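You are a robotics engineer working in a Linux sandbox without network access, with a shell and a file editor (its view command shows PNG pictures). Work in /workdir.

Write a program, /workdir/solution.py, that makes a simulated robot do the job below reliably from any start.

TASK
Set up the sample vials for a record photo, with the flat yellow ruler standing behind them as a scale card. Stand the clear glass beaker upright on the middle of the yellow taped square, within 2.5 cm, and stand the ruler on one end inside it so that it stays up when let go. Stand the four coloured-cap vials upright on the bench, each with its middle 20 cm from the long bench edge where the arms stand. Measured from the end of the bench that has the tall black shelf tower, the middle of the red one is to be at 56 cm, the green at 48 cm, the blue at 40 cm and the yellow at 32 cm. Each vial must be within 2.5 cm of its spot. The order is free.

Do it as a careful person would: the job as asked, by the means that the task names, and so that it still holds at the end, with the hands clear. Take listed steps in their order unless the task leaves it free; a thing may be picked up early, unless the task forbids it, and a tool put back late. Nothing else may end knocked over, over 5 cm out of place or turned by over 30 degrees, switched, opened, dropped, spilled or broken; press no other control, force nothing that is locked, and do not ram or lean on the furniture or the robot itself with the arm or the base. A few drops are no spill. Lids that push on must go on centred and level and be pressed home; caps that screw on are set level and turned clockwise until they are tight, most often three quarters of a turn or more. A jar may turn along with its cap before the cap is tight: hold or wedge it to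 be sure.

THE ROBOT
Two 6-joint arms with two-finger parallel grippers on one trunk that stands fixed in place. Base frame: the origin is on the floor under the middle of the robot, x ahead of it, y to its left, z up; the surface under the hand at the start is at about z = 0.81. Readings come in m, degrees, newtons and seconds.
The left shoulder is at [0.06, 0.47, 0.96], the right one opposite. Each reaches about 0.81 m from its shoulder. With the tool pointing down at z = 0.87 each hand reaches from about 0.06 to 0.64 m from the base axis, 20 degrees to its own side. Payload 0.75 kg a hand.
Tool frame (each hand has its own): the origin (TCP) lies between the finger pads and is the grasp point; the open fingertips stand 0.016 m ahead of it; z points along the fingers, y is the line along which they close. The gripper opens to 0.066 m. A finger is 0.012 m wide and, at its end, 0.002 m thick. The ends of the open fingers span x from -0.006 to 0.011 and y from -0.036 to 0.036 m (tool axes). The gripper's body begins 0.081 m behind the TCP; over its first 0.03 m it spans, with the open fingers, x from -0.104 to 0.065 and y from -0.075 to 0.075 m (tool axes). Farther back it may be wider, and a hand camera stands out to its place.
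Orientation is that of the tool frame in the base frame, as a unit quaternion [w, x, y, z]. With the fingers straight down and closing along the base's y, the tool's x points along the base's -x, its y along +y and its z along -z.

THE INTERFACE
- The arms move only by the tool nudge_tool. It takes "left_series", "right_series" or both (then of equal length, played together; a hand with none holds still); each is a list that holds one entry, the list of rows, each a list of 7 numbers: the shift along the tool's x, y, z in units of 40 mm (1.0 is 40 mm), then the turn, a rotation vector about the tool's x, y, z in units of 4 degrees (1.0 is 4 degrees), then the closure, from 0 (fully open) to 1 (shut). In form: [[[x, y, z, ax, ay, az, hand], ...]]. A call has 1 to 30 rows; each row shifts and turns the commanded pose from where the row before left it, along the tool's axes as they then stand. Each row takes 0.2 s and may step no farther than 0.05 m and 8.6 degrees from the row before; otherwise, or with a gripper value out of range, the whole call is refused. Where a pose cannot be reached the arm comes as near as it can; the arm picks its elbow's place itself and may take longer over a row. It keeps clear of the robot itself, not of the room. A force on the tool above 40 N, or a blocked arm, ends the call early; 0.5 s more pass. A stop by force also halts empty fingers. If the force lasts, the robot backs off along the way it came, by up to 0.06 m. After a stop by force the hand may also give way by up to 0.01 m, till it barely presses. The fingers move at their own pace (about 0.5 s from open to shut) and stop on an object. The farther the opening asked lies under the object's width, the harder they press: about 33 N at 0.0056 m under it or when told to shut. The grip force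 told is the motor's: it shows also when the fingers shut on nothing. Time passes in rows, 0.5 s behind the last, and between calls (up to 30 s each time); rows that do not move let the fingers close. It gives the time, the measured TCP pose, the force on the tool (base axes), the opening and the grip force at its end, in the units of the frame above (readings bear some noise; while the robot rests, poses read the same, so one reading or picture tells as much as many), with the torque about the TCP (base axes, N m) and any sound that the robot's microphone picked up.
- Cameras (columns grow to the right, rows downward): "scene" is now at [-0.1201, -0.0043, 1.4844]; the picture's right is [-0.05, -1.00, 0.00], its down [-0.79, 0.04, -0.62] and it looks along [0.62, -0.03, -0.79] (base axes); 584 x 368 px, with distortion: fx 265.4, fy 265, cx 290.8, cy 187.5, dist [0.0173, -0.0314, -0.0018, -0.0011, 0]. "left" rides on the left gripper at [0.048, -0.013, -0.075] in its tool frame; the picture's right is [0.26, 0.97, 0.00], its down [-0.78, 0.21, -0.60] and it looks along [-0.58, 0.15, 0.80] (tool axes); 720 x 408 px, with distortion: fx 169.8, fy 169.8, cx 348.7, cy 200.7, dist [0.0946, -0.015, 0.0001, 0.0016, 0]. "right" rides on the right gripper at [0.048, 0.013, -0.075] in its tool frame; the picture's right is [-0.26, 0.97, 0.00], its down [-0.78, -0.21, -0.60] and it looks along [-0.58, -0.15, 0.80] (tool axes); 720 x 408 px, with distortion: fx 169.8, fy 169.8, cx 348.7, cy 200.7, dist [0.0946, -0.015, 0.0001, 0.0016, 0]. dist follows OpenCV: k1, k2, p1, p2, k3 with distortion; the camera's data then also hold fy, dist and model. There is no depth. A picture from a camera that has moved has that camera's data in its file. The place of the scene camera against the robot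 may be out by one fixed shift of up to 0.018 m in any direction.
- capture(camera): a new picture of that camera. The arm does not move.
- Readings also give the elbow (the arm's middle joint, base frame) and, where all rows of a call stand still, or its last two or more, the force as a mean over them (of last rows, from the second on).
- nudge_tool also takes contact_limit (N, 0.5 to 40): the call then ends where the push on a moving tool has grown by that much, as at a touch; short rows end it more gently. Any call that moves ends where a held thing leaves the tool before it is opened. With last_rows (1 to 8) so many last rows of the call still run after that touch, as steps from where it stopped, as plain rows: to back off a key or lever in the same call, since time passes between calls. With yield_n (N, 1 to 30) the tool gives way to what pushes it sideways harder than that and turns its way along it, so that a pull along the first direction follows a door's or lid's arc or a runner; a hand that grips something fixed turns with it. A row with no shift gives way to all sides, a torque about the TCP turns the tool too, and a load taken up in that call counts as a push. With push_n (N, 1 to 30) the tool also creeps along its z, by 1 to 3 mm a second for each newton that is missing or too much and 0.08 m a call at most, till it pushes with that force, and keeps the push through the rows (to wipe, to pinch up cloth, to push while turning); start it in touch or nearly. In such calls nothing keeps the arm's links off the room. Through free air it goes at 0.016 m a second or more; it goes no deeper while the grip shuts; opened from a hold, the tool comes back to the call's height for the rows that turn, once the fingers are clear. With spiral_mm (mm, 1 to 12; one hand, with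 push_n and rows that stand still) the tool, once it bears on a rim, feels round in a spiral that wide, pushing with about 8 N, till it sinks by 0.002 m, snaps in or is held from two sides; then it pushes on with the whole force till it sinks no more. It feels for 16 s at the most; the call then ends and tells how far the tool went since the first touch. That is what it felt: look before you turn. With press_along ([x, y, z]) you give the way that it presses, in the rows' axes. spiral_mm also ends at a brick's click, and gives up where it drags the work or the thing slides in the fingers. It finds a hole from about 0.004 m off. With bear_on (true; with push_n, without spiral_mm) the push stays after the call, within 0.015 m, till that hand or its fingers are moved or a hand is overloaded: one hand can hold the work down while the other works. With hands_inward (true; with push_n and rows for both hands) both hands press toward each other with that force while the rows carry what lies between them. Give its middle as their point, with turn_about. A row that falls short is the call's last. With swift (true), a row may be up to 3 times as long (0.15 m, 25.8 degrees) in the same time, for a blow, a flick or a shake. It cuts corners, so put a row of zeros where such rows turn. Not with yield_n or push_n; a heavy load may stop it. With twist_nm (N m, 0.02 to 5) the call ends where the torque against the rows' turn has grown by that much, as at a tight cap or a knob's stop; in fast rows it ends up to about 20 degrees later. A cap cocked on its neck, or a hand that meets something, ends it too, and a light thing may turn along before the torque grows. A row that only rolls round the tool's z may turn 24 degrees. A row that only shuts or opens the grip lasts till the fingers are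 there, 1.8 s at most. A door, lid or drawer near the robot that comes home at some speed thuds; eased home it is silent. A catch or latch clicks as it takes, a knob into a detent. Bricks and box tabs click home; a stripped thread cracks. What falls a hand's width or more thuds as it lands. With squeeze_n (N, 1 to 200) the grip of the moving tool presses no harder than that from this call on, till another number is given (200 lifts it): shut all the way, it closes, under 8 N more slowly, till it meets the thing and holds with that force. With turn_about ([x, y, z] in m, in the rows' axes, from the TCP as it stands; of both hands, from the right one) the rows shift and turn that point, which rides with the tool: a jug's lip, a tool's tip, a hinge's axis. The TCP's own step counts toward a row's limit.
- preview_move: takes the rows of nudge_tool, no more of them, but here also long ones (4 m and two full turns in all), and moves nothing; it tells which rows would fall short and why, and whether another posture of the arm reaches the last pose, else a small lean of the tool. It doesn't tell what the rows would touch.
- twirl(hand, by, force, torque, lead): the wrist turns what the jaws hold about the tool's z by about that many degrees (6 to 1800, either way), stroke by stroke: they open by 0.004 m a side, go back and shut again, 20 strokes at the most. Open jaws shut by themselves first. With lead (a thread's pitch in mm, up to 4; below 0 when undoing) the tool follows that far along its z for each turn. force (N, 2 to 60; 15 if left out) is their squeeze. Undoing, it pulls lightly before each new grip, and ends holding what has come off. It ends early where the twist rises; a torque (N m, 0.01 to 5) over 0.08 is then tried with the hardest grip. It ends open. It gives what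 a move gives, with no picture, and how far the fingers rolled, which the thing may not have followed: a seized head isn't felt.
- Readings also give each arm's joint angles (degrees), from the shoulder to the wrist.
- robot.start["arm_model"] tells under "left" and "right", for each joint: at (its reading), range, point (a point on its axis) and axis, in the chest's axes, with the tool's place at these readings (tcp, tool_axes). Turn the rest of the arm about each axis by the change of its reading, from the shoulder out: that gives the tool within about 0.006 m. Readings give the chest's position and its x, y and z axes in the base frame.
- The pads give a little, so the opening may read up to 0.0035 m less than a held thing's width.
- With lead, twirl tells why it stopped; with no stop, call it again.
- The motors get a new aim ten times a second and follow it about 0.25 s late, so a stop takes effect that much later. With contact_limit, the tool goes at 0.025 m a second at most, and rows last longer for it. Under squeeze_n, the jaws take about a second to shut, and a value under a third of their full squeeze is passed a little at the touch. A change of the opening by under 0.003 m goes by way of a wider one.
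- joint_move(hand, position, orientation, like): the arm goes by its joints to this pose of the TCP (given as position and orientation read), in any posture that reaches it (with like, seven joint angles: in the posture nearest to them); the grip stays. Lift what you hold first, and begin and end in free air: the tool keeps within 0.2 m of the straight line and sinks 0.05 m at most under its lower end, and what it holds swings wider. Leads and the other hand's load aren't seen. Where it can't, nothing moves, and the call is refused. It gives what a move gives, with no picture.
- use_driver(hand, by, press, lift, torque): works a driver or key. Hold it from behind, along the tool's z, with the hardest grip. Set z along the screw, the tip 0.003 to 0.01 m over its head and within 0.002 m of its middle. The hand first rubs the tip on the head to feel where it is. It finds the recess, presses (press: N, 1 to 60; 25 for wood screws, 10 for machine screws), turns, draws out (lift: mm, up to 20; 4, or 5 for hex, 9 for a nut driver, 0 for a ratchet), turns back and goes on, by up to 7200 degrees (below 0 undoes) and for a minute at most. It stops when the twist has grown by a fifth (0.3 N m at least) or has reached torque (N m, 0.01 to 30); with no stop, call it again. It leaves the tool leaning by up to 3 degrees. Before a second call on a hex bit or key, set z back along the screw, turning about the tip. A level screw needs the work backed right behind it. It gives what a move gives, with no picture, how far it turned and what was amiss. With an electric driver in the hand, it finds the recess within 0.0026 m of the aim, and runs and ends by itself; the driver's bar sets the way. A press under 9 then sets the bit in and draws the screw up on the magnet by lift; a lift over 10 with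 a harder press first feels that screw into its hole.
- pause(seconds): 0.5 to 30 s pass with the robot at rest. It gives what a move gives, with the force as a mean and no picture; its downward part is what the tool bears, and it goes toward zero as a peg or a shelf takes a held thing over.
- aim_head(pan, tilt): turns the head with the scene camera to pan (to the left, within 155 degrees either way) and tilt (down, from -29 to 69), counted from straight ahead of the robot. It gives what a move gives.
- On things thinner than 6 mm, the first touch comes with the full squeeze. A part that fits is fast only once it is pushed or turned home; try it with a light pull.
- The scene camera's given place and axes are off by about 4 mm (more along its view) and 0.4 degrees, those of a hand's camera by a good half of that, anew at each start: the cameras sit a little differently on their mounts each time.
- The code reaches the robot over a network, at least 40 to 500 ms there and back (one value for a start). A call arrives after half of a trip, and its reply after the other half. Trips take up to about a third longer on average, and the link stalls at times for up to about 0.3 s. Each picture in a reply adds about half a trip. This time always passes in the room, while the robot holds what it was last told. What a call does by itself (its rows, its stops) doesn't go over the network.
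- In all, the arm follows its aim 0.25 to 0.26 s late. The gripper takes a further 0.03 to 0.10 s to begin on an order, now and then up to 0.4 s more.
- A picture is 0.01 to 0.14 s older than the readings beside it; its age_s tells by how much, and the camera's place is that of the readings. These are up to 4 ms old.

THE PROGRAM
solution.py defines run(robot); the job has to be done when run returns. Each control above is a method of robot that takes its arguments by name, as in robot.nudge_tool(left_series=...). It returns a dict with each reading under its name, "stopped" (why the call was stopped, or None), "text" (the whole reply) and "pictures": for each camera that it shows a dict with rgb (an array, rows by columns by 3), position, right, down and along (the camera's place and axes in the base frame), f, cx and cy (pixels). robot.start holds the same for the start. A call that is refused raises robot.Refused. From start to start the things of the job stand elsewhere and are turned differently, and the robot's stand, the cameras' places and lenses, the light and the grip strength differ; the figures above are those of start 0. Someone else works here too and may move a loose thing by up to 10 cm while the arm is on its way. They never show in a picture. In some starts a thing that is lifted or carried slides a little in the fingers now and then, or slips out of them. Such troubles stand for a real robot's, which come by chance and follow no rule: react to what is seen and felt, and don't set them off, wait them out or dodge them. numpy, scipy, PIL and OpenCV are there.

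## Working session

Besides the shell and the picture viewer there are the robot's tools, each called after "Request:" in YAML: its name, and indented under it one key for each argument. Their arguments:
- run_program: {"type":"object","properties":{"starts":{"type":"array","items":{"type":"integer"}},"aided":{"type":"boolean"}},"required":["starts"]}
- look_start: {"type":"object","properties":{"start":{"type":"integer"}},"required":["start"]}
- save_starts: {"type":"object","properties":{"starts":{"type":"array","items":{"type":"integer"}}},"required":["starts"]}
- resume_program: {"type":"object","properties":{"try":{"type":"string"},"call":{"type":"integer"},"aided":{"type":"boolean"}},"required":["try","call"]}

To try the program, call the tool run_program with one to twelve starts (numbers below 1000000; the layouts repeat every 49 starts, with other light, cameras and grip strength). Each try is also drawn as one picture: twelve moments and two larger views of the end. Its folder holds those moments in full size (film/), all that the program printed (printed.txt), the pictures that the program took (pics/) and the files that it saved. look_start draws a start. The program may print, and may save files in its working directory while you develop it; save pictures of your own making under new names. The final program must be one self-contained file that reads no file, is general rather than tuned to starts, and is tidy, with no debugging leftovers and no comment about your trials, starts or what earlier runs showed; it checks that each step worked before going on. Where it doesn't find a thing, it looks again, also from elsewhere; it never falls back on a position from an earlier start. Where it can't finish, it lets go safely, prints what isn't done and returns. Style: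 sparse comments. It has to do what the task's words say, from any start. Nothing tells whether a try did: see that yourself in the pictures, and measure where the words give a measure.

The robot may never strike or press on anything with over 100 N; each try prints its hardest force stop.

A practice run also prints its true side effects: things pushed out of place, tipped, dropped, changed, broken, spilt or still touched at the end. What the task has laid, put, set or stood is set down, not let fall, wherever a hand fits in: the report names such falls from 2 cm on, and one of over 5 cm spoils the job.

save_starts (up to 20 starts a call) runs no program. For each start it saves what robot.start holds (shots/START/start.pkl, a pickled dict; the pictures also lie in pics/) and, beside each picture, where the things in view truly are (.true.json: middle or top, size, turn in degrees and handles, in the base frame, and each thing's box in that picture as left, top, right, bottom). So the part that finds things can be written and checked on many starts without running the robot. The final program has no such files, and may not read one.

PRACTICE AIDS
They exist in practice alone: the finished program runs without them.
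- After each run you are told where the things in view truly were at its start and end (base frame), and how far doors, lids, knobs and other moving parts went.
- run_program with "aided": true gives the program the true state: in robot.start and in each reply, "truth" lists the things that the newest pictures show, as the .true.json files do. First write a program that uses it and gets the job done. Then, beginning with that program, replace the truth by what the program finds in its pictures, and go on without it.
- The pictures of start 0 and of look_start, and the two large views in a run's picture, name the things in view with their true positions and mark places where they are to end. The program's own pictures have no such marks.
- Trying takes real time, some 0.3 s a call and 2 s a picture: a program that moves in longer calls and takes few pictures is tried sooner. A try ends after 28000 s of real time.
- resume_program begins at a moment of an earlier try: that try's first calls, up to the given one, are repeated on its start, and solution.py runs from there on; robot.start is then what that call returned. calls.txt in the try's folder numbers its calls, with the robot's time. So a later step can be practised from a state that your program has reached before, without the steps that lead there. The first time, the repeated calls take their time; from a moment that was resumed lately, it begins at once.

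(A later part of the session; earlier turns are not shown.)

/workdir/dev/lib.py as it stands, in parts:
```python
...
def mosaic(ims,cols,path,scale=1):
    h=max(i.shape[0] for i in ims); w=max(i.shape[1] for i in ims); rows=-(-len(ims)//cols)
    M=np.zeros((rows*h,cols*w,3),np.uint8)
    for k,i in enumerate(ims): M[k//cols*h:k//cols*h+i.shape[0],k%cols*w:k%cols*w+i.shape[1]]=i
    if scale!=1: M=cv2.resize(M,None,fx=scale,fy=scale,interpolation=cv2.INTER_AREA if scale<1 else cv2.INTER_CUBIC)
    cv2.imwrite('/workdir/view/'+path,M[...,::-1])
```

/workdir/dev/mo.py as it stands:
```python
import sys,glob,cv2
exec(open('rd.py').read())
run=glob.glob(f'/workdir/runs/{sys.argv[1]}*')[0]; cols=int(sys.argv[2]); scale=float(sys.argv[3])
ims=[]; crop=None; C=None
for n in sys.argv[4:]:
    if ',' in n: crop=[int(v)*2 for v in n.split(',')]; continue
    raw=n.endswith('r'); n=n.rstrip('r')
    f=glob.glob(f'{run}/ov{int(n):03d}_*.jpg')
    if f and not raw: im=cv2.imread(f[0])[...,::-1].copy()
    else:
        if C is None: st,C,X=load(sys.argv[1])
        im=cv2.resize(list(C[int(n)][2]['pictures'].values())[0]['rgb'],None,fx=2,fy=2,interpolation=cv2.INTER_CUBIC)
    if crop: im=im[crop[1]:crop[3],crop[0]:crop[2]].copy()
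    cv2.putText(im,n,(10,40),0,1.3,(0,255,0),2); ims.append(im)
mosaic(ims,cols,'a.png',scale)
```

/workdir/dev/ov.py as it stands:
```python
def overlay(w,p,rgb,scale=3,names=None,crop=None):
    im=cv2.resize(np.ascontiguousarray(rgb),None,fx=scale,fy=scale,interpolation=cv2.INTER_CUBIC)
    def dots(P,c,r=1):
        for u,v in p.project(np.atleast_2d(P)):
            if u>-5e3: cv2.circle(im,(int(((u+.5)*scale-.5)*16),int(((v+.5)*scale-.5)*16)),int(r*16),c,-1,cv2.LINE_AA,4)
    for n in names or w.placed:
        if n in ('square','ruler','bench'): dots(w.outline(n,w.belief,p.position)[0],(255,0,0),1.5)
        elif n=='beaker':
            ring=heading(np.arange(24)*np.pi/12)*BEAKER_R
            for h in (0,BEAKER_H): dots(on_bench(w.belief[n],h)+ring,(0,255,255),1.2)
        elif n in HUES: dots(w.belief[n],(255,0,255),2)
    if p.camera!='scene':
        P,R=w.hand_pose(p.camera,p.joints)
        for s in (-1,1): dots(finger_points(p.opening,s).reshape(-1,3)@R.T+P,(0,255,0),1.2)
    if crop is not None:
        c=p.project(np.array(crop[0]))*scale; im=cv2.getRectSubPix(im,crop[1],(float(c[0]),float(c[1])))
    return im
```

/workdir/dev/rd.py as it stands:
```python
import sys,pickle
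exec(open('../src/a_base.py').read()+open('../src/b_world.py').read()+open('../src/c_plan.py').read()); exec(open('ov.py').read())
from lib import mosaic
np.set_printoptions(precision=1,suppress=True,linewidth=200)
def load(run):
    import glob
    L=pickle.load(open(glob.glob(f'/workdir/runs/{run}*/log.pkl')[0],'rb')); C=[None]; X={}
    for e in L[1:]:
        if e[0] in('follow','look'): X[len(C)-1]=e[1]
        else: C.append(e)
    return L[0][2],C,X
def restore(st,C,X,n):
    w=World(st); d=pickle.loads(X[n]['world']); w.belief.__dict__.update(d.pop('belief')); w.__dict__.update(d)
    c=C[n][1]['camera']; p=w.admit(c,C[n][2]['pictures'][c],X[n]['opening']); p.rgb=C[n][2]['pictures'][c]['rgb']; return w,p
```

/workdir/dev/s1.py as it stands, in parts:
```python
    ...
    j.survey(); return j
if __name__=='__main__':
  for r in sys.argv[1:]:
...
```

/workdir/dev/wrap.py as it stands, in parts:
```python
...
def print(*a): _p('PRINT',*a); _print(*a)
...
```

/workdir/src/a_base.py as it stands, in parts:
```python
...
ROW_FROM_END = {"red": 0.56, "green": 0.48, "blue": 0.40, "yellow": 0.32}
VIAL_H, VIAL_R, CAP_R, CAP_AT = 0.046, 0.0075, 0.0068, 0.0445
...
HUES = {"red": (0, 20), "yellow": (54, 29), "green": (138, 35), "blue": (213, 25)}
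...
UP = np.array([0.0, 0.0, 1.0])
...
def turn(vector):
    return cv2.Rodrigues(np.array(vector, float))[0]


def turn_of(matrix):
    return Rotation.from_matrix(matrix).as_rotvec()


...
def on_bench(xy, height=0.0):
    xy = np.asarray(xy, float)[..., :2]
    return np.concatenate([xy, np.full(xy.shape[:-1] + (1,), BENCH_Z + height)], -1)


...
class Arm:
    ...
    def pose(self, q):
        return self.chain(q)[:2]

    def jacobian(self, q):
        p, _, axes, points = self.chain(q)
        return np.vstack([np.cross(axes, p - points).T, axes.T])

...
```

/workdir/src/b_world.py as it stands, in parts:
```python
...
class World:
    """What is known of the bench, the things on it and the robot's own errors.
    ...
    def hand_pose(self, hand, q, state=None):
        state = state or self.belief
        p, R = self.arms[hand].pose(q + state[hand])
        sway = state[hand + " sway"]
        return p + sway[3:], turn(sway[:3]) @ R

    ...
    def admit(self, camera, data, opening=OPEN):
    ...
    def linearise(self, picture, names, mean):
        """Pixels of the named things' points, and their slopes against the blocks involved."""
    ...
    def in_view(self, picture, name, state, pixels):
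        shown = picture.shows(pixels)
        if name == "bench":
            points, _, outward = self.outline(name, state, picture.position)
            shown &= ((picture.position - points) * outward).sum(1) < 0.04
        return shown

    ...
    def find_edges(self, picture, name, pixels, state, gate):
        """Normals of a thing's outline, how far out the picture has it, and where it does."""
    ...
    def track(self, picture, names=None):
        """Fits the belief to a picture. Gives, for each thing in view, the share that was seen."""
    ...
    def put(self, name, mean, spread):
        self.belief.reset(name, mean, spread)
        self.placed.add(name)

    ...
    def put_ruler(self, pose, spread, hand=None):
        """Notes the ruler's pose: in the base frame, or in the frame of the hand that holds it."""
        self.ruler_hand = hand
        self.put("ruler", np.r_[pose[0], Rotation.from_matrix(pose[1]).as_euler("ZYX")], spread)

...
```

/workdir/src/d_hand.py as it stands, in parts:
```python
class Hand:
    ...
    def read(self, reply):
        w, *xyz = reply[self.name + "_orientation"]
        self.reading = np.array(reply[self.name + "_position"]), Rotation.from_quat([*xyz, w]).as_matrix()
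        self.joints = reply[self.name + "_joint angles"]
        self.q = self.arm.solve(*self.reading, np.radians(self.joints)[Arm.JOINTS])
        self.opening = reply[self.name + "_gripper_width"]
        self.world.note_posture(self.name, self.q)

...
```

Request:
run_program:
  starts: [2,5,11,0]
  aided: true

```text
start 2: the program ran to its end; ended at 424 s after 226 calls; force stops 0; side effects: none; picture: runs/011_start2/film.png
truly, at the start (base frame, m): sample vial middle [0.354, 0.255, 0.833], turned 163.0 degrees; black bench top [0.588, 0.215, 0.81], turned -90.0 degrees; sample vial middle [0.446, 0.254, 0.833], turned -156.0 degrees; lab beaker middle [0.506, -0.064, 0.857], turned 179.0 degrees; yellow taped square top [0.542, 0.04, 0.81], turned -90.0 degrees; ruler middle [0.301, 0.104, 0.811], turned -90.0 degrees; sample vial middle [0.335, -0.216, 0.833], turned 83.0 degrees; sample vial middle [0.424, -0.209, 0.833], turned -143.0 degrees; microplate lid middle [0.542, 0.153, 0.823], turned -90.0 degrees; microplate middle [0.542, 0.153, 0.817], turned -90.0 degrees; vial rack middle [0.555, 0.323, 0.824], turned -90.0 degrees
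truly, at the end (base frame, m): sample vial middle [0.437, 0.164, 0.833], turned 148.0 degrees; black bench top [0.588, 0.215, 0.81], turned -90.0 degrees; sample vial middle [0.44, 0.082, 0.833], turned -172.0 degrees; lab beaker middle [0.551, 0.036, 0.857], turned -163.0 degrees; yellow taped square top [0.542, 0.04, 0.81], turned -90.0 degrees; ruler middle [0.601, 0.022, 0.95], turned -15.0 degrees; sample vial middle [0.438, 0.01, 0.833], turned 116.0 degrees; sample vial middle [0.436, -0.075, 0.833], turned -144.0 degrees; vial rack middle [0.555, 0.323, 0.824], turned -90.0 degrees; microplate middle [0.55, 0.498, 0.817], turned -88.0 degrees; twenty gram test weight middle [0.55, 0.639, 0.827], turned -90.0 degrees; microplate lid middle [0.542, 0.153, 0.823], turned -90.0 degrees; microplate middle [0.542, 0.153, 0.817], turned -90.0 degrees; test weight stand middle [0.55, 0.673, 0.818], turned -90.0 degrees
truly, parts that move: clamp valve turns from 0 (shut) to 90 (open) degrees: 0 at the start, 0 to 0 on the way, 0 at the end; air pump switch turns from 0 (shut) to 90 (open) degrees: 0 at the start, 0 to 0 on the way, 0 at the end; emergency stop slides from 0 (shut) to 6 (open) mm: 0 at the start, 0 to 0 on the way, 0 at the end; front clamp jaw slides from -1 (shut) to 3 (open) mm: -1.1 at the start, -1.1 to -1.1 on the way, -1.1 at the end; rear clamp jaw slides from -1 (shut) to 3 (open) mm: -1.1 at the start, -1.1 to -1.1 on the way, -1.1 at the end
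beaker: it is not where it was
beaker: it is not where it was
green: it is not where it was
green: it is not where it was
beaker: it is not where it was
beaker: it is not where it was
everything is in place

start 5: the program ran to its end; ended at 398 s after 195 calls; force stops 0; side effects: none; picture: runs/011_start5/film.png
truly, at the start (base frame, m): sample vial middle [0.399, 0.301, 0.833], turned -89.0 degrees; black bench top [0.588, 0.265, 0.81], turned -90.0 degrees; sample vial middle [0.483, 0.277, 0.833], turned -168.0 degrees; lab beaker middle [0.579, -0.147, 0.857], turned -131.0 degrees; yellow taped square top [0.542, 0.09, 0.81], turned -90.0 degrees; ruler middle [0.33, 0.094, 0.811], turned 85.0 degrees; sample vial middle [0.396, -0.155, 0.833], turned -166.0 degrees; sample vial middle [0.458, -0.157, 0.833], turned -140.0 degrees; microplate lid middle [0.588, 0.24, 0.823], turned -90.0 degrees
truly, at the end (base frame, m): sample vial middle [0.441, 0.216, 0.833], turned -109.0 degrees; black bench top [0.588, 0.265, 0.81], turned -90.0 degrees; sample vial middle [0.437, 0.138, 0.833], turned 175.0 degrees; lab beaker middle [0.552, 0.09, 0.857], turned -67.0 degrees; yellow taped square top [0.542, 0.09, 0.81], turned -90.0 degrees; ruler middle [0.603, 0.082, 0.951], turned 173.0 degrees; sample vial middle [0.439, 0.053, 0.833], turned -116.0 degrees; sample vial middle [0.438, -0.023, 0.833], turned -130.0 degrees; vial rack middle [0.601, 0.41, 0.824], turned -90.0 degrees; microplate lid middle [0.588, 0.24, 0.823], turned -90.0 degrees; microplate middle [0.588, 0.24, 0.817], turned -90.0 degrees; microplate middle [0.596, 0.585, 0.817], turned -88.0 degrees
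truly, parts that move: front clamp jaw slides from -1 (shut) to 3 (open) mm: -1.1 at the start, -1.1 to -1.1 on the way, -1.1 at the end; rear clamp jaw slides from -1 (shut) to 3 (open) mm: -1.1 at the start, -1.1 to -1.1 on the way, -1.1 at the end; clamp valve turns from 0 (shut) to 90 (open) degrees: 0 at the start, 0 to 0 on the way, 0 at the end; emergency stop slides from 0 (shut) to 6 (open) mm: 0 at the start, 0 to 0 on the way, 0 at the end; air pump switch turns from 0 (shut) to 90 (open) degrees: 0 at the start, 0 to 0 on the way, 0 at the end
everything is in place

start 11: the program ran to its end; ended at 382 s after 174 calls; force stops 0; side effects: none; picture: runs/011_start11/film.png
truly, at the start (base frame, m): sample vial middle [0.427, 0.046, 0.833], turned 111.0 degrees; black bench top [0.588, 0.015, 0.81], turned -90.0 degrees; sample vial middle [0.496, 0.038, 0.833], turned 172.0 degrees; lab beaker middle [0.707, -0.234, 0.857], turned 55.0 degrees; yellow taped square top [0.542, -0.16, 0.81], turned -90.0 degrees; ruler middle [0.336, -0.241, 0.811], turned -85.0 degrees; sample vial middle [0.404, -0.378, 0.833], turned 61.0 degrees; sample vial middle [0.486, -0.378, 0.833], turned 44.0 degrees
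truly, at the end (base frame, m): sample vial middle [0.436, -0.036, 0.833], turned 81.0 degrees; black bench top [0.588, 0.015, 0.81], turned -90.0 degrees; sample vial middle [0.437, -0.114, 0.833], turned 118.0 degrees; lab beaker middle [0.546, -0.159, 0.857], turned 80.0 degrees; yellow taped square top [0.542, -0.16, 0.81], turned -90.0 degrees; ruler middle [0.597, -0.157, 0.952], turned -180.0 degrees; sample vial middle [0.437, -0.196, 0.833], turned 107.0 degrees; sample vial middle [0.437, -0.274, 0.833], turned 60.0 degrees; twenty gram test weight middle [0.612, 0.476, 0.827], turned -90.0 degrees; fifty gram test weight middle [0.612, 0.507, 0.831], turned -90.0 degrees; microplate middle [0.612, 0.335, 0.817], turned -88.0 degrees; test weight stand middle [0.612, 0.51, 0.818], turned -90.0 degrees; hundred gram test weight middle [0.612, 0.542, 0.835], turned -90.0 degrees
truly, parts that move: front clamp jaw slides from -1 (shut) to 3 (open) mm: -1.1 at the start, -1.1 to -1.1 on the way, -1.1 at the end; rear clamp jaw slides from -1 (shut) to 3 (open) mm: -1.1 at the start, -1.1 to -1.1 on the way, -1.1 at the end; air pump switch turns from 0 (shut) to 90 (open) degrees: 0 at the start, 0 to 0 on the way, 0 at the end; clamp valve turns from 0 (shut) to 90 (open) degrees: 0 at the start, 0 to 0 on the way, 0 at the end; shaker heat dial turns from -60 (shut) to 60 (open) degrees: -60 at the start, -60 to -60 on the way, -60 at the end; emergency stop slides from 0 (shut) to 6 (open) mm: 0 at the start, 0 to 0 on the way, 0 at the end; shaker run key slides from 0 (shut) to 2 (open) mm: -0 at the start, -0 to -0 on the way, -0 at the end; shaker speed dial turns from -60 (shut) to 60 (open) degrees: -60 at the start, -60 to -60 on the way, -60 at the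 end
beaker: it is not where it was
beaker: it is not where it was
everything is in place

start 0: the program ran to its end; ended at 398 s after 207 calls; force stops 0; side effects: none; picture: runs/011_start0/film.png
truly, at the start (base frame, m): sample vial middle [0.427, 0.199, 0.833], turned -168.0 degrees; black bench top [0.588, 0.115, 0.81], turned -90.0 degrees; sample vial middle [0.516, 0.15, 0.833], turned -90.0 degrees; lab beaker middle [0.651, -0.142, 0.857], turned 162.0 degrees; yellow taped square top [0.542, -0.06, 0.81], turned -90.0 degrees; ruler middle [0.388, -0.049, 0.811], turned 92.0 degrees; sample vial middle [0.455, -0.294, 0.833], turned 142.0 degrees; sample vial middle [0.501, -0.275, 0.833], turned -61.0 degrees; microplate lid middle [0.608, 0.09, 0.823], turned -90.0 degrees; microplate middle [0.608, 0.09, 0.817], turned -90.0 degrees
truly, at the end (base frame, m): sample vial middle [0.435, 0.063, 0.833], turned -177.0 degrees; black bench top [0.588, 0.115, 0.81], turned -90.0 degrees; sample vial middle [0.437, -0.018, 0.833], turned -70.0 degrees; lab beaker middle [0.55, -0.054, 0.857], turned -132.0 degrees; yellow taped square top [0.542, -0.06, 0.81], turned -90.0 degrees; ruler middle [0.6, -0.037, 0.95], turned 18.0 degrees; sample vial middle [0.435, -0.097, 0.833], turned 164.0 degrees; sample vial middle [0.439, -0.175, 0.833], turned -47.0 degrees; microplate middle [0.615, 0.435, 0.817], turned -89.0 degrees; vial rack middle [0.621, 0.26, 0.824], turned -90.0 degrees; twenty gram test weight middle [0.616, 0.576, 0.827], turned -90.0 degrees; fifty gram test weight middle [0.616, 0.607, 0.831], turned -90.0 degrees
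truly, parts that move: front clamp jaw slides from -1 (shut) to 3 (open) mm: -1.1 at the start, -1.1 to -1.1 on the way, -1.1 at the end; rear clamp jaw slides from -1 (shut) to 3 (open) mm: -1.1 at the start, -1.1 to -1.1 on the way, -1.1 at the end; clamp valve turns from 0 (shut) to 90 (open) degrees: 0 at the start, 0 to 0 on the way, 0 at the end; emergency stop slides from 0 (shut) to 6 (open) mm: 0 at the start, 0 to 0 on the way, 0 at the end; air pump switch turns from 0 (shut) to 90 (open) degrees: 0 at the start, 0 to 0 on the way, 0 at the end; shaker heat dial turns from -60 (shut) to 60 (open) degrees: -60 at the start, -60 to -60 on the way, -60 at the end
everything is in place
```

```bash
cd /workdir/runs; for s in 2 11; do echo == $s; grep -B4 -E "PRINT" 011_start$s/trace.txt | grep -vE " to \[|jaws|^--" | cut -c1-150; grep -E "SURVEY|PLAN" 011_start$s/trace.txt | cut -c1-150; done; grep -h " T [a-z ]" 011_start*/trace.txt | grep -v ruler | tr -s ' ' | tr '\n' ';' | cut -c1-3000
```

```text
== 2
      T 
  #8 see left sq0.4 be0.0
     beaker False [512. -64.] score -0.00
PRINT beaker: it is not where it was
      T 
  #15 see left sq0.3 be0.0
     beaker False [514.  -63.5] score -0.03
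PRINT beaker: it is not where it was
PLAN gr:l c0.0 t20 y0 r388 y0 r480
      T 
  #71 see left sq0.0 ye0.0 gr0.0 bl0.0
PRINT green: it is not where it was
      T 
  #84 see left gr0.0
PRINT green: it is not where it was
      T 
  #121 see left sq0.1 be0.0
     beaker False [500.9 -63.2] score 0.08
PRINT beaker: it is not where it was
      T 
  #131 see left sq1.0 ru1.0 be1.0 re1.0 ye1.0 bl1.0
     beaker False [270. -85.] score -0.02
PRINT beaker: it is not where it was
  #213 see right ru1.0
  #214 see left ru1.0
SURVEY t=423 bea[558.  36.] ben[ 236. -394.] blu[439.  11.] gre[439.  84.] red[438. 165.] rul[602.  23. 951.] squ[543.  40.] yel[437. -75.] ruler [-15
PLAN NONE
PRINT everything is in place
SURVEY t=6 bea[512. -64.] ben[ 239. -393.] blu[ 340. -217.] gre[455. 254.] red[362. 256.] rul[308. 104. 812.] squ[550.  39.] yel[ 429. -210.] ruler [8
PLAN be:l c6.7 t56 y22 r541 y21 r494
SURVEY t=22 bea[514. -63.] ben[ 239. -392.] blu[ 341. -216.] gre[456. 255.] red[364. 257.] rul[310. 106. 811.] squ[551.  39.] yel[ 430. -210.] ruler [
PLAN be:l c6.8 t56 y22 r542 y21 r495
SURVEY t=36 bea[515. -63.] ben[ 239. -392.] blu[ 341. -216.] gre[457. 255.] red[364. 257.] rul[310. 106. 812.] squ[551.  39.] yel[ 430. -210.] ruler [
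PLAN bl:r c0.6 t35 y-36 r296 y-12 r499
SURVEY t=83 bea[513. -65.] ben[ 237. -395.] blu[444.   9.] gre[455. 253.] red[363. 255.] rul[308. 104. 812.] squ[549.  37.] yel[ 429. -212.] ruler [89
PLAN ye:r c0.1 t20 y0 r387 y-12 r484
SURVEY t=132 bea[512. -65.] ben[ 236. -396.] blu[444.   8.] gre[455. 253.] red[363. 255.] rul[308. 104. 812.] squ[549.  36.] yel[441. -77.] ruler [89.
PLAN gr:l c0.0 t20 y0 r388 y0 r480
SURVEY t=144 bea[513. -65.] ben[ 236. -396.] blu[444.   9.] gre[455. 253.] red[363. 255.] rul[308. 104. 812.] squ[549.  36.] yel[441. -77.] ruler [89.
PLAN gr:l c0.0 t20 y0 r388 y0 r480
SURVEY t=173 bea[511. -64.] ben[ 236. -395.] blu[443.   9.] gre[452. 253.] red[361. 256.] rul[306. 105. 812.] squ[548.  38.] yel[441. -76.] ruler [89.
PLAN re:l c0.1 t20 y12 r310 y0 r425
SURVEY t=218 bea[509. -63.] ben[ 236. -395.] blu[441.  10.] gre[450. 254.] red[441. 164.] rul[304. 105. 812.] squ[546.  39.] yel[439. -75.] ruler [89.
PLAN be:l c6.3 t56 y22 r538 y21 r491
SURVEY t=246 bea[270. -85.] ben[ 236. -395.] blu[441.  11.] gre[450. 255.] red[441. 164.] rul[304. 105. 812.] squ[546.  39.] yel[439. -75.] ruler [89.
PLAN be:l c2.9 t43 y21 r467 y9 r519
SURVEY t=260 bea[510. -62.] ben[ 236. -395.] blu[440.  11.] gre[449. 255.] red[440. 165.] rul[303. 105. 812.] squ[545.  40.] yel[439. -75.] ruler [89.
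PLAN gr:l c0.0 t20 y0 r382 y0 r474
SURVEY t=307 bea[509. -62.] ben[ 236. -395.] blu[440.  11.] gre[440.  83.] red[439. 165.] rul[303. 105. 812.] squ[544.  40.] yel[438. -75.] ruler [89.
PLAN be:l c6.2 t56 y22 r537 y21 r490
SURVEY t=357 bea[554.  36.] ben[ 236. -395.] blu[439.  12.] gre[440.  83.] red[439. 165.] rul[302. 105. 812.] squ[544.  41.] yel[438. -74.] ruler [89.
PLAN ru:l c1.3 t8 y-34 r418 ins-16/26
SURVEY t=423 bea[558.  36.] ben[ 236. -394.] blu[439.  11.] gre[439.  84.] red[438. 165.] rul[602.  23. 951.] squ[543.  40.] yel[437. -75.] ruler [-15
PLAN NONE
== 11
      T ruler[ 597 -157  952]t62
  #63 see left 
     beaker False [766.  387.5] score 0.10
PRINT beaker: it is not where it was
      T ruler[ 597 -157  952]t62
  #96 see right 
     beaker False [ 733.5 -239.5] score -0.02
PRINT beaker: it is not where it was
  #173 see right ru1.0
  #174 see left ru0.9
SURVEY t=380 bea[ 546. -160.] ben[ 231. -599.] blu[ 432. -200.] gre[ 433. -118.] red[432. -40.] rul[ 593. -161.  952.] squ[ 539. -164.] yel[ 433. -279
PLAN NONE
PRINT everything is in place
SURVEY t=6 bea[ 712. -232.] ben[ 236. -597.] blu[ 406. -379.] gre[498.  39.] red[428.  48.] rul[ 337. -241.  811.] squ[ 544. -160.] yel[ 487. -379.] r
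PLAN be:r c5.9 t56 y21 r535 y33 r433
SURVEY t=63 bea[ 549. -158.] ben[ 232. -598.] blu[ 403. -381.] gre[496.  37.] red[426.  46.] rul[ 334. -242.  811.] squ[ 542. -162.] yel[ 484. -381.] 
PLAN ru:r c0.5 t0 y55 r362 ins-0/26
SURVEY t=133 bea[766. 388.] ben[ 232. -599.] blu[ 402. -381.] gre[495.  36.] red[425.  45.] squ[ 541. -162.] yel[ 484. -381.] ruler None benchyaw 0.0
PLAN be:l c12.4 t56 y9 r547 y33 r473
SURVEY t=159 bea[ 549. -158.] ben[ 232. -599.] blu[ 402. -381.] gre[495.  36.] red[425.  44.] rul[ 595. -159.  952.] squ[ 541. -163.] yel[ 484. -381.]
PLAN bl:r c0.1 t20 y-24 r300 y0 r398
SURVEY t=207 bea[ 734. -239.] ben[ 232. -599.] blu[ 433. -199.] gre[494.  35.] red[424.  44.] squ[ 540. -163.] yel[ 483. -381.] ruler None benchyaw 0.
PLAN be:r c7.8 t56 y9 r548 y33 r428
SURVEY t=231 bea[ 547. -159.] ben[ 232. -599.] blu[ 433. -199.] gre[494.  35.] red[424.  44.] rul[ 594. -160.  952.] squ[ 540. -163.] yel[ 483. -382.]
PLAN ye:r c0.0 t20 y0 r370 y0 r356
SURVEY t=278 bea[ 547. -159.] ben[ 231. -599.] blu[ 433. -200.] gre[493.  35.] red[424.  43.] rul[ 594. -160.  952.] squ[ 539. -164.] yel[ 433. -278.]
PLAN gr:r c3.4 t40 y12 r538 y-36 r414
SURVEY t=330 bea[ 547. -160.] ben[ 231. -599.] blu[ 432. -200.] gre[ 433. -118.] red[424.  43.] rul[ 593. -161.  952.] squ[ 539. -164.] yel[ 433. -279
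PLAN re:r c0.9 t35 y0 r513 y-24 r466
SURVEY t=380 bea[ 546. -160.] ben[ 231. -599.] blu[ 432. -200.] gre[ 433. -118.] red[432. -40.] rul[ 593. -161.  952.] squ[ 539. -164.] yel[ 433. -279
PLAN NONE
 T eaker[ 663 -130 877]t12; T eaker[554 -44 881]t12; T eaker[564 -27 886]t9; T eaker[552 -48 881]t9; T eaker[556 -46 883]t0; T eaker[546 -56 882]t0; T eaker[ 706 -234 858]t1; T eaker[ 706 -234 878]t1; T eaker[ 544 -162 878]t1; T vial[ 337 -214 860]t1; T vial[434 9 852]t1; T vial[ 427 -210 861]t0; T vial[435 -75 856]t0; T vial[353 257 857]t0; T vial[437 165 860]t0; T vial[446 255 858]t1; T vial[437 83 857]t1; T eaker[518 -63 878]t7; T eaker[556 45 876]t8; T eaker[ 582 -143 881]t2; T eaker[438 3 877]t2; T eaker[450 0 883]t3; T eaker[552 91 882]t3;
```

```bash
cd /workdir/dev; grep -E "see" ../runs/011_start2/trace.txt | grep left | head -14; python3 mo.py 011_start2 3 0.42 6 8 15 71 84 121
```

```text
  #6 see left sq0.7 ru1.0 re1.0 ye1.0 gr1.0 bl1.0
  #6 see left sq0.7 ru1.0 be0.6 re1.0 ye1.0 gr1.0 bl1.0
  #6 see left ru1.0
  #8 see left sq0.4 be0.0
  #13 see left sq0.8 ru1.0 be0.5 re1.0 ye1.0 gr1.0 bl1.0
  #13 see left ru1.0
  #15 see left sq0.3 be0.0
  #20 see left sq0.7 ru1.0 be0.5 re1.0 ye1.0 gr1.0 bl1.0
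  #20 see left ru1.0
  #43 see left sq0.8 ru1.0 be0.5 re1.0 ye1.0 gr1.0 bl1.0
  #43 see left ru1.0
  #69 see left sq0.7 ru1.0 be0.5 re1.0 ye1.0 gr1.0 bl1.0
  #69 see left ru1.0
  #71 see left sq0.0 ye0.0 gr0.0 bl0.0
```

View /workdir/view/a.png

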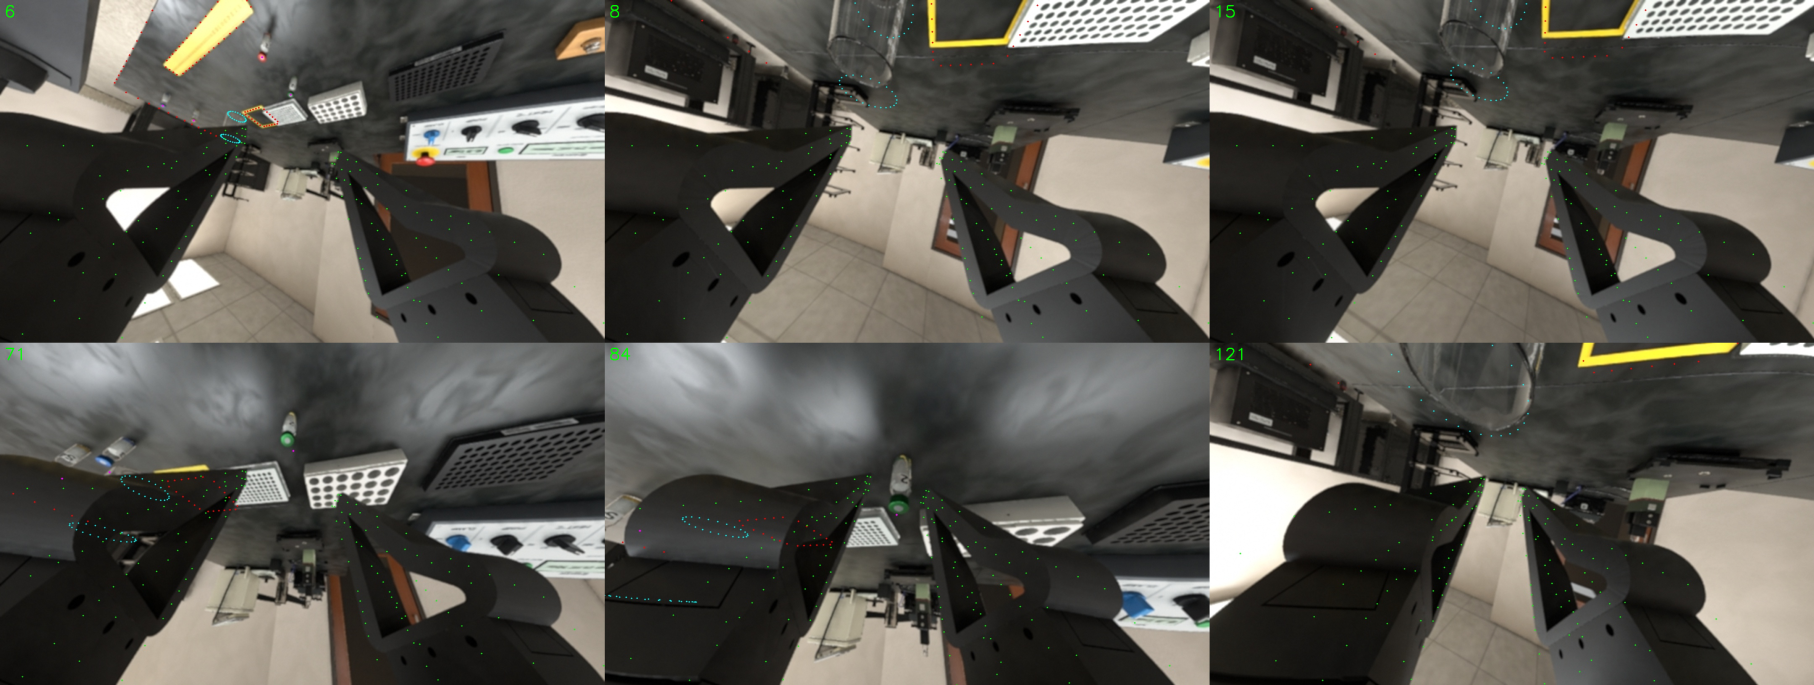

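```bash
cd /workdir/dev; cat > g1.py <<'E'
# refit logged pictures against true places: what is the real error of each hand?
exec(open('rd.py').read())
from scipy.optimize import least_squares
def colours(T):
    V=sorted([t['centre'] for t in T if t['name']=='sample vial'],key=lambda c:c[1]); V=sorted(V[:2])+sorted(V[2:])
    return dict(zip(['blue','yellow','red','green'],map(np.array,V)))
def truths(st,C):
    T=[t for n in (4,5,6) for t in C[n][2]['truth']]+st['truth']; T=list({(t['name'],tuple(t.get('centre',t.get('top')))):t for t in T}.values())
    V=colours(T); sq=np.array([t for t in T if 'square' in t['name']][0]['top']); state={'square':sq,**V}; out={}
    for n in range(1,len(C)):
        T=C[n][2].get('truth') or []
        vs=[np.array(t['centre']) for t in T if t['name']=='sample vial']
        new=[v for v in vs if min(np.linalg.norm(v-state[c]) for c in HUES)>.004]; gone=[c for c in HUES if not any(np.linalg.norm(v-state[c])<=.004 for v in vs)]
        for v in new:
            if gone: state[min(gone,key=lambda c:min(np.linalg.norm(v-state[c]),np.linalg.norm(v[:2]-sq[:2]-[-.112,ROW_FROM_END[c]-.44])))]=v
        for t in T:
            if t['name']=='lab beaker': state['beaker']=np.array(t['centre'])
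            if t['name']=='ruler': state['ruler']=t
        out[n]=dict(state)
    return out
def pin(w,S):
    w.placed=set(); w.ruler_hand=None; e=3e-4
    w.put('square',[*S['square'][:2],0],[e,e,1e-3]); w.put('bench',[*(S['square'][:2]-[.312,.44]),0],[.003,.003,1e-3])
    for c in HUES:
        if S[c][2]<.835: w.put(c,on_bench(S[c],CAP_AT),[e]*3)
    if S['beaker'][2]<.859: w.put('beaker',S['beaker'][:2],[.002]*2)
    r=S['ruler']
    if r['centre'][2]<.813: w.put_ruler((on_bench(r['centre'],.0015),turn(UP*np.radians(r['yaw']))),[e,e,e,.006,1e-3,1e-3])
if __name__=='__main__':
    st,C,X=load(sys.argv[1]); TR=truths(st,C); hand=sys.argv[2]; World.SWAY=World.SWAY*float(sys.argv[3]); w=World(st); last=None
    for n in range(1,len(C)):
        if C[n][0]!='capture' or C[n][1]['camera'] not in(hand,'scene'): continue
        cam=C[n][1]['camera']
        if cam=='scene' and n>4: continue
        pin(w,TR[n]); p=w.admit(cam,C[n][2]['pictures'][cam],X[n]['opening']); p.rgb=C[n][2]['pictures'][cam]['rgb']
        if cam=='scene': print(w.track(p),np.degrees(w.belief['scene'][:3]),w.belief['scene'][3:]*1e3); continue
        if last is not None and np.abs(p.joints-last).max()<.05 or not len(p.joints): continue
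        last=p.joints; seen=w.track(p); P,R=w.hand_pose(cam,p.joints); P0,R0=w.arms[cam].pose(p.joints)
        w2,p2=restore(st,C,X,n); P2,R2=w2.hand_pose(cam,p2.joints)
        print(n,'q',np.degrees(p.joints).round(),'off',np.degrees(w.belief[cam]),'sway',np.degrees(w.belief[cam+' sway'][:3]),w.belief[cam+' sway'][3:]*1e3,'dP',((P-P0)*1e3).round(),'run-now',((P2-P)*1e3).round(),np.degrees(turn_of(R2@R.T)),'seen %.1f/%d'%(sum(seen.values()),len(seen)))
        cv2.imwrite(f'/tmp/g{n}.jpg',overlay(w,p,p.rgb,2)[...,::-1])
E
python3 g1.py 011_start2 left 1 | cut -c1-210 | head -30
```

```text
{'square': np.float64(1.0), 'ruler': np.float64(1.0), 'bench': np.float64(1.0), 'red': 1.0, 'yellow': 1.0, 'green': 1.0, 'blue': 1.0} [-0.2  0.1 -0.5] [-3.3  3.8 -3.8]
6 q [-13. -40. 132.  38.  68. -66.] off [ 0.   0.6 -0.3  0.3  0.6  0.2] sway [-0.  0. -0.] [ 0.1 -0.  -0. ] dP [ 0. -1. -0.] run-now [-0.  1.  0.] [ 0.6 -0.8  0.3] seen 6.4/7
8 q [ 60.  21.  90. -60.  33.  76.] off [-0.4  0.1 -0.1  0.5  1.  -0. ] sway [0.  0.1 0.1] [-0.4  0.5  0.4] dP [ 3.  6. -1.] run-now [ -2. -13. -13.] [ 0.6  0.2 -1.6] seen 1.5/2
13 q [-13. -43. 133.  36.  67. -65.] off [-0.4  0.2 -0.2  0.5  1.  -0. ] sway [ 0.2  0.  -0.1] [ 1.1 -0.6 -0.2] dP [-0. -2.  0.] run-now [11.  2.  0.] [-0.3  0.1 -0.6] seen 6.3/7
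15 q [ 60.  20.  89. -60.  32.  77.] off [-0.4  0.1 -0.1  0.5  1.  -0. ] sway [-0.   0.1  0.1] [-0.4  0.5  0.5] dP [ 3.  6. -1.] run-now [  2. -10. -22.] [ 1.8  0.7 -1.5] seen 1.3/2
20 q [-13. -44. 133.  36.  68. -65.] off [-0.4  0.2 -0.2  0.5  1.  -0. ] sway [ 0.2  0.1 -0.1] [ 1.4 -0.4 -0.4] dP [-0. -1.  0.] run-now [11.  2. -0.] [-0.3  0.  -0.5] seen 6.2/7
71 q [ 29.   4. 110.  -1.  45.   1.] off [-0.4  0.2 -0.3  0.5  1.   0. ] sway [ 0.1 -0.   0.2] [ 0.1 -0.4 -0.6] dP [-1.  2. -2.] run-now [  5.  -7. -12.] [ 0.   0.6 -1.6] seen 3.0/4
76 q [-13. -43. 133.  36.  68. -65.] off [-0.4  0.3 -0.3  0.4  1.   0. ] sway [ 0.1  0.  -0.1] [ 1.2 -0.2 -0.4] dP [ 0. -1.  0.] run-now [ 9.  0. -1.] [-0.3 -0.1 -0.6] seen 6.3/7
78 q [ 29.   3. 111.  -1.  44.   1.] off [-0.4  0.3 -0.3  0.4  1.   0.1] sway [ 0.  -0.1  0.2] [-0.1 -0.2 -0.5] dP [-1.  2. -2.] run-now [  5.  -7. -12.] [ 0.1  0.6 -1.7] seen 3.0/4
81 q [ 30.   9. 110.  -2.  40.   2.] off [-0.4  0.3 -0.3  0.4  1.   0.1] sway [0.  0.  0.1] [-0.2 -0.4 -0.5] dP [-1.  2. -2.] run-now [ 7. -4. -9.] [-0.7 -0.4 -0.4] seen 2.9/5
84 q [ 30.  15. 113.  -2.  31.   2.] off [-0.4  0.3 -0.3  0.4  1.1  0.1] sway [0.1 0.1 0.1] [ 0.2 -0.5  0.3] dP [-0.  2. -2.] run-now [ 5. -3. -9.] [-0.7 -0.4 -0.4] seen 1.0/1
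92 q [-13. -43. 133.  36.  69. -65.] off [-0.4  0.4 -0.4  0.4  1.1  0. ] sway [ 0.1  0.  -0.2] [ 1.6 -0.1 -0.4] dP [ 1. -1.  1.] run-now [ 8.  1. -1.] [-0.5 -0.3  0. ] seen 6.4/7
94 q [ 39. -10. 127.  -9.  43.  22.] off [-0.4  0.4 -0.4  0.4  1.1  0.1] sway [0.3 0.  0.1] [ 0.   0.1 -0.5] dP [-0.  2. -2.] run-now [ 3. -6. -7.] [-0.3  0.4 -1.2] seen 3.3/4
97 q [ 40.  -3. 126.  -9.  37.  23.] off [-0.4  0.4 -0.4  0.4  1.1  0.1] sway [0.2 0.  0.1] [ 0.2 -0.1 -0.3] dP [ 0.  2. -2.] run-now [ 4. -0. -4.] [-0.3 -0.1 -0.6] seen 3.0/4
100 q [ 40.   5. 131. -13.  25.  27.] off [-0.4  0.4 -0.4  0.4  1.1  0.1] sway [ 0.3 -0.1  0.1] [0.2 0.  0.5] dP [ 0.  3. -1.] run-now [ 3. -0. -5.] [-0.4  0.1 -0.4] seen 3.0/3
104 q [ 40.   1. 130. -11.  29.  25.] off [-0.4  0.4 -0.4  0.4  1.1  0.1] sway [ 0.2 -0.1  0. ] [0.1 0.  0.2] dP [ 0.  3. -1.] run-now [ 4. -1. -2.] [-0.4  0.1 -0.4] seen 2.0/3
106 q [ 40.  20. 102.  -1.  38.   1.] off [-0.4  0.4 -0.4  0.4  1.1  0.1] sway [-0.1  0.1  0. ] [ 0.1 -0.8 -0.3] dP [ 0.  2. -3.] run-now [ 3. -1. -7.] [-0.   0.  -0.4] seen 2.3/5
116 q [-13. -42. 133.  36.  68. -66.] off [-0.4  0.4 -0.4  0.4  1.1  0. ] sway [ 0.2 -0.1 -0.1] [ 1.2 -0.3 -0.2] dP [ 0. -1.  1.] run-now [ 5.  2. -2.] [-0.4 -0.3  0.3] seen 6.3/7
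118 q [ 60.  22.  89. -62.  32.  78.] off [-0.4  0.4 -0.4  0.4  1.1  0.1] sway [-0.   0.1  0.2] [-0.7  0.8  0.7] dP [ 4.  5. -1.] run-now [  0.  -4. -12.] [ 0.7  0.6 -1.2] seen 1.5/2
121 q [ 55.  40.  65. -48.  32.  61.] off [-0.3  0.4 -0.4  0.4  1.1  0.1] sway [-0.  0. -0.] [-0.2 -0.2  0.4] dP [ 4.  5. -3.] run-now [ 2. -1. -9.] [ 0.6  0.1 -0.6] seen 1.0/2
129 q [-13. -42. 133.  37.  68. -66.] off [-0.3  0.4 -0.4  0.4  1.1  0. ] sway [ 0.2 -0.   0. ] [ 0.7 -0.4 -0.2] dP [-0. -1.  1.] run-now [ 4.  2. -1.] [-0.3 -0.2  0.2] seen 6.3/7
131 q [ 78.   8. 103. -40.  36.  59.] off [-0.4  0.3 -0.4  0.5  1.1  0. ] sway [0.  0.1 0.2] [0.8 1.9 0.2] dP [ 5.  5. -2.] run-now [-1. -5. -8.] [ 0.5  0.1 -0.9] seen 6.0/6
136 q [-11. -41. 133.  35.  67. -65.] off [-0.4  0.3 -0.4  0.5  1.1  0. ] sway [ 0.2 -0.   0. ] [ 0.8 -0.4 -0.2] dP [-0. -1.  1.] run-now [ 3.  2. -1.] [-0.3 -0.1  0.2] seen 6.4/7
138 q [ 29.   4. 111.  -1.  43.   0.] off [-0.4  0.4 -0.4  0.5  1.1  0. ] sway [0.  0.  0.2] [ 0.  -0.2 -0.7] dP [-1.  2. -2.] run-now [ 2.  0. -4.] [-0.1  0.1 -0.4] seen 3.0/5
141 q [ 30.  10. 110.  -1.  39.   1.] off [-0.4  0.3 -0.3  0.5  1.1  0. ] sway [-0.1 -0.3  0.1] [-0.  -0.2 -0.5] dP [-1.  2. -2.] run-now [ 3.  1. -3.] [-0.1  0.3 -0.1] seen 3.7/6
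144 q [ 30.  16. 113.  -1.  30.   1.] off [-0.4  0.3 -0.4  0.4  1.1  0. ] sway [-0.1 -0.2  0.1] [ 0.3 -0.6  0.5] dP [-0.  2. -1.] run-now [ 2.  2. -4.] [-0.3 -0.1 -0. ] seen 1.0/1
148 q [ 30.  13. 113.  -1.  34.   1.] off [-0.4  0.3 -0.4  0.4  1.1  0. ] sway [ 0.1  0.  -0. ] [ 0.4 -0.3  0.3] dP [-0.  2. -2.] run-now [ 2.  1. -3.] [-0.4 -0.2  0.1] seen 3.4/5
150 q [46. 29. 87. -1. 44.  0.] off [-0.4  0.3 -0.4  0.4  1.1  0. ] sway [ 0.  -0.1  0.2] [ 0.9 -0.  -0.4] dP [ 1.  3. -3.] run-now [ 1.  0. -4.] [-0.2  0.1 -0.2] seen 2.2/4
160 q [-13. -41. 133.  37.  68. -66.] off [-0.4  0.4 -0.4  0.4  1.1  0. ] sway [ 0.1  0.1 -0. ] [ 1.  -0.1 -0.4] dP [ 0. -1.  1.] run-now [ 2.  1. -1.] [-0.3 -0.3  0.3] seen 6.4/7
162 q [ 61.  22.  89. -62.  32.  78.] off [-0.4  0.3 -0.4  0.4  1.1  0. ] sway [-0.1  0.1  0.2] [-0.7  0.8  0.7] dP [ 4.  5. -1.] run-now [ 1. -1. -7.] [ 0.5  0.4 -0.6] seen 1.5/2
```

```bash
cd /workdir/dev; cat > g2.py <<'E'
exec(open('g1.py').read().split("if __name__")[0])
st,C,X=load('011_start2'); TR=truths(st,C)
w,p=restore(st,C,X,8); b=w.belief
for n in ['scene','left','right','left sway']:
    k=np.r_[[57.3]*3,[1e3]*3] if n in('scene','left sway') else 57.3
    print(n,b[n]*k,np.sqrt(np.diag(b.cov)[b.index[n]])*k)
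J=w.arms['left'].jacobian(p.joints)[:3]; i=b.index['left']; print('sigma at 8',np.sqrt(np.diag(J@b.cov[np.ix_(i,i)]@J.T))*1e3)
w=World(st); ims=[]
for n in (4,5,6):
    cam=C[n][1]['camera']; pin(w,TR[n]); p=w.admit(cam,C[n][2]['pictures'][cam]); p.rgb=C[n][2]['pictures'][cam]['rgb']; w.track(p,['square','ruler',*HUES])
    px,J,owner,index,state=w.linearise(p,['square','ruler','bench'],w.belief.mean)
    for name in ['square','ruler','bench']:
        nrm,off,found=w.find_edges(p,name,px[owner==name],state,6); found&=w.in_view(p,name,state,px[owner==name])
        print(n,name,' '.join('%.1f'%o if f else '_' for o,f in zip(off,found)))
    if n==6: ims.append(overlay(w,p,p.rgb,4)[:800,400:1700])
    if n==5: ims.append(overlay(w,p,p.rgb,4)[:800,1200:2500])
mosaic(ims,1,'a.png',1)
E
python3 g2.py
```

```text
scene [ 0.   0.1 -0.2  0.5  3.3 -6.1] [0.2 0.3 0.2 3.1 4.4 2.7]
left [ 0.2  2.3 -1.4  0.5  0.1 -0.4] [0.9 0.8 0.7 0.7 0.8 1.1]
right [-0.7  0.3  0.9  0.4 -0.4 -0.8] [0.9 0.9 0.7 0.6 0.8 1.1]
left sway [-0.  0. -0.  0. -0. -0.] [0.4 0.4 0.4 1.5 1.5 1.5]
sigma at 8 [7.4 8.2 6.4]
4 square -0.3 -0.1 0.0 0.1 -0.0 -0.2 -0.1 0.1 0.1 0.1 -0.0 -0.1 -0.2 -0.2 -0.0 -0.0 -0.2 -0.2 0.1 -0.0 0.1 -0.0 -0.2 -0.1
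4 ruler -0.3 -0.2 -0.3 -0.2 -0.1 -0.2 -0.4 -0.1 -0.1 -0.1 -0.1 0.2 0.0 -0.2 -0.0 -0.0 -0.0 0.1 0.0 0.1 -0.1 -0.1 0.1 0.1 -0.2 -0.2 -0.0 -0.1 -0.2 -0.1 -0.0 -0.2 0.2 0.0 -0.0 0.2
4 bench -2.2 -2.3 -2.5 -2.3 -2.3 -2.0 -2.3 -2.1 -2.0 -2.1 -1.8 -2.0 _ _ _ _ _ _ _ _ _ _ _ _ _ _ _ _ _ _ _ _ _ _ _ _
5 square 0.4 0.1 0.0 0.0 -0.1 -0.6 -0.3 -0.3 -0.3 -0.3 -0.2 -0.3 -4.5 0.2 0.1 _ _ _ -1.5 -0.3 -0.2 0.0 0.2 _
5 ruler -0.2 0.1 -0.1 -0.2 -0.3 -0.2 -0.2 -0.2 -0.0 -0.2 -0.3 -0.1 -0.1 -0.2 0.0 -0.2 -0.0 0.0 -0.0 -0.2 0.0 -0.0 -0.1 -0.2 -0.3 -0.2 -0.3 -0.2 -0.3 -0.3 -0.4 -0.3 -0.5 -0.4 -0.4 -0.4
5 bench _ _ _ _ _ _ _ _ _ _ _ _ _ _ _ _ _ _ _ -6.0 -6.0 -5.0 -5.0 -4.5 -4.4 -4.0 -4.0 -3.7 -3.5 -3.3 -3.1 -3.0 -2.7 -2.6 -2.5 -2.4
6 square 0.1 -0.1 -0.1 0.0 -0.0 -0.1 -0.1 0.0 -0.1 -0.1 0.0 -0.1 0.3 _ _ _ _ -5.5 -0.0 0.0 -0.0 0.0 0.4 _
6 ruler _ _ -0.1 -0.1 -0.1 -0.1 -0.1 -0.1 -0.0 0.1 0.1 0.1 0.0 0.1 _ _ _ -0.3 0.0 -0.0 -0.1 0.0 -0.0 -0.1 -0.1 -0.0 -0.0 0.0 -0.0 -0.0 -0.0 -0.0 0.2 0.2 0.1 0.1
6 bench _ -0.9 _ _ _ _ _ -6.0 _ _ _ _ -3.5 -3.5 -3.7 -3.9 -4.4 -4.5 -4.5 -4.7 -5.3 -5.5 -5.6 -5.6 _ _ _ _ _ _ _ _ _ _ _ _
```

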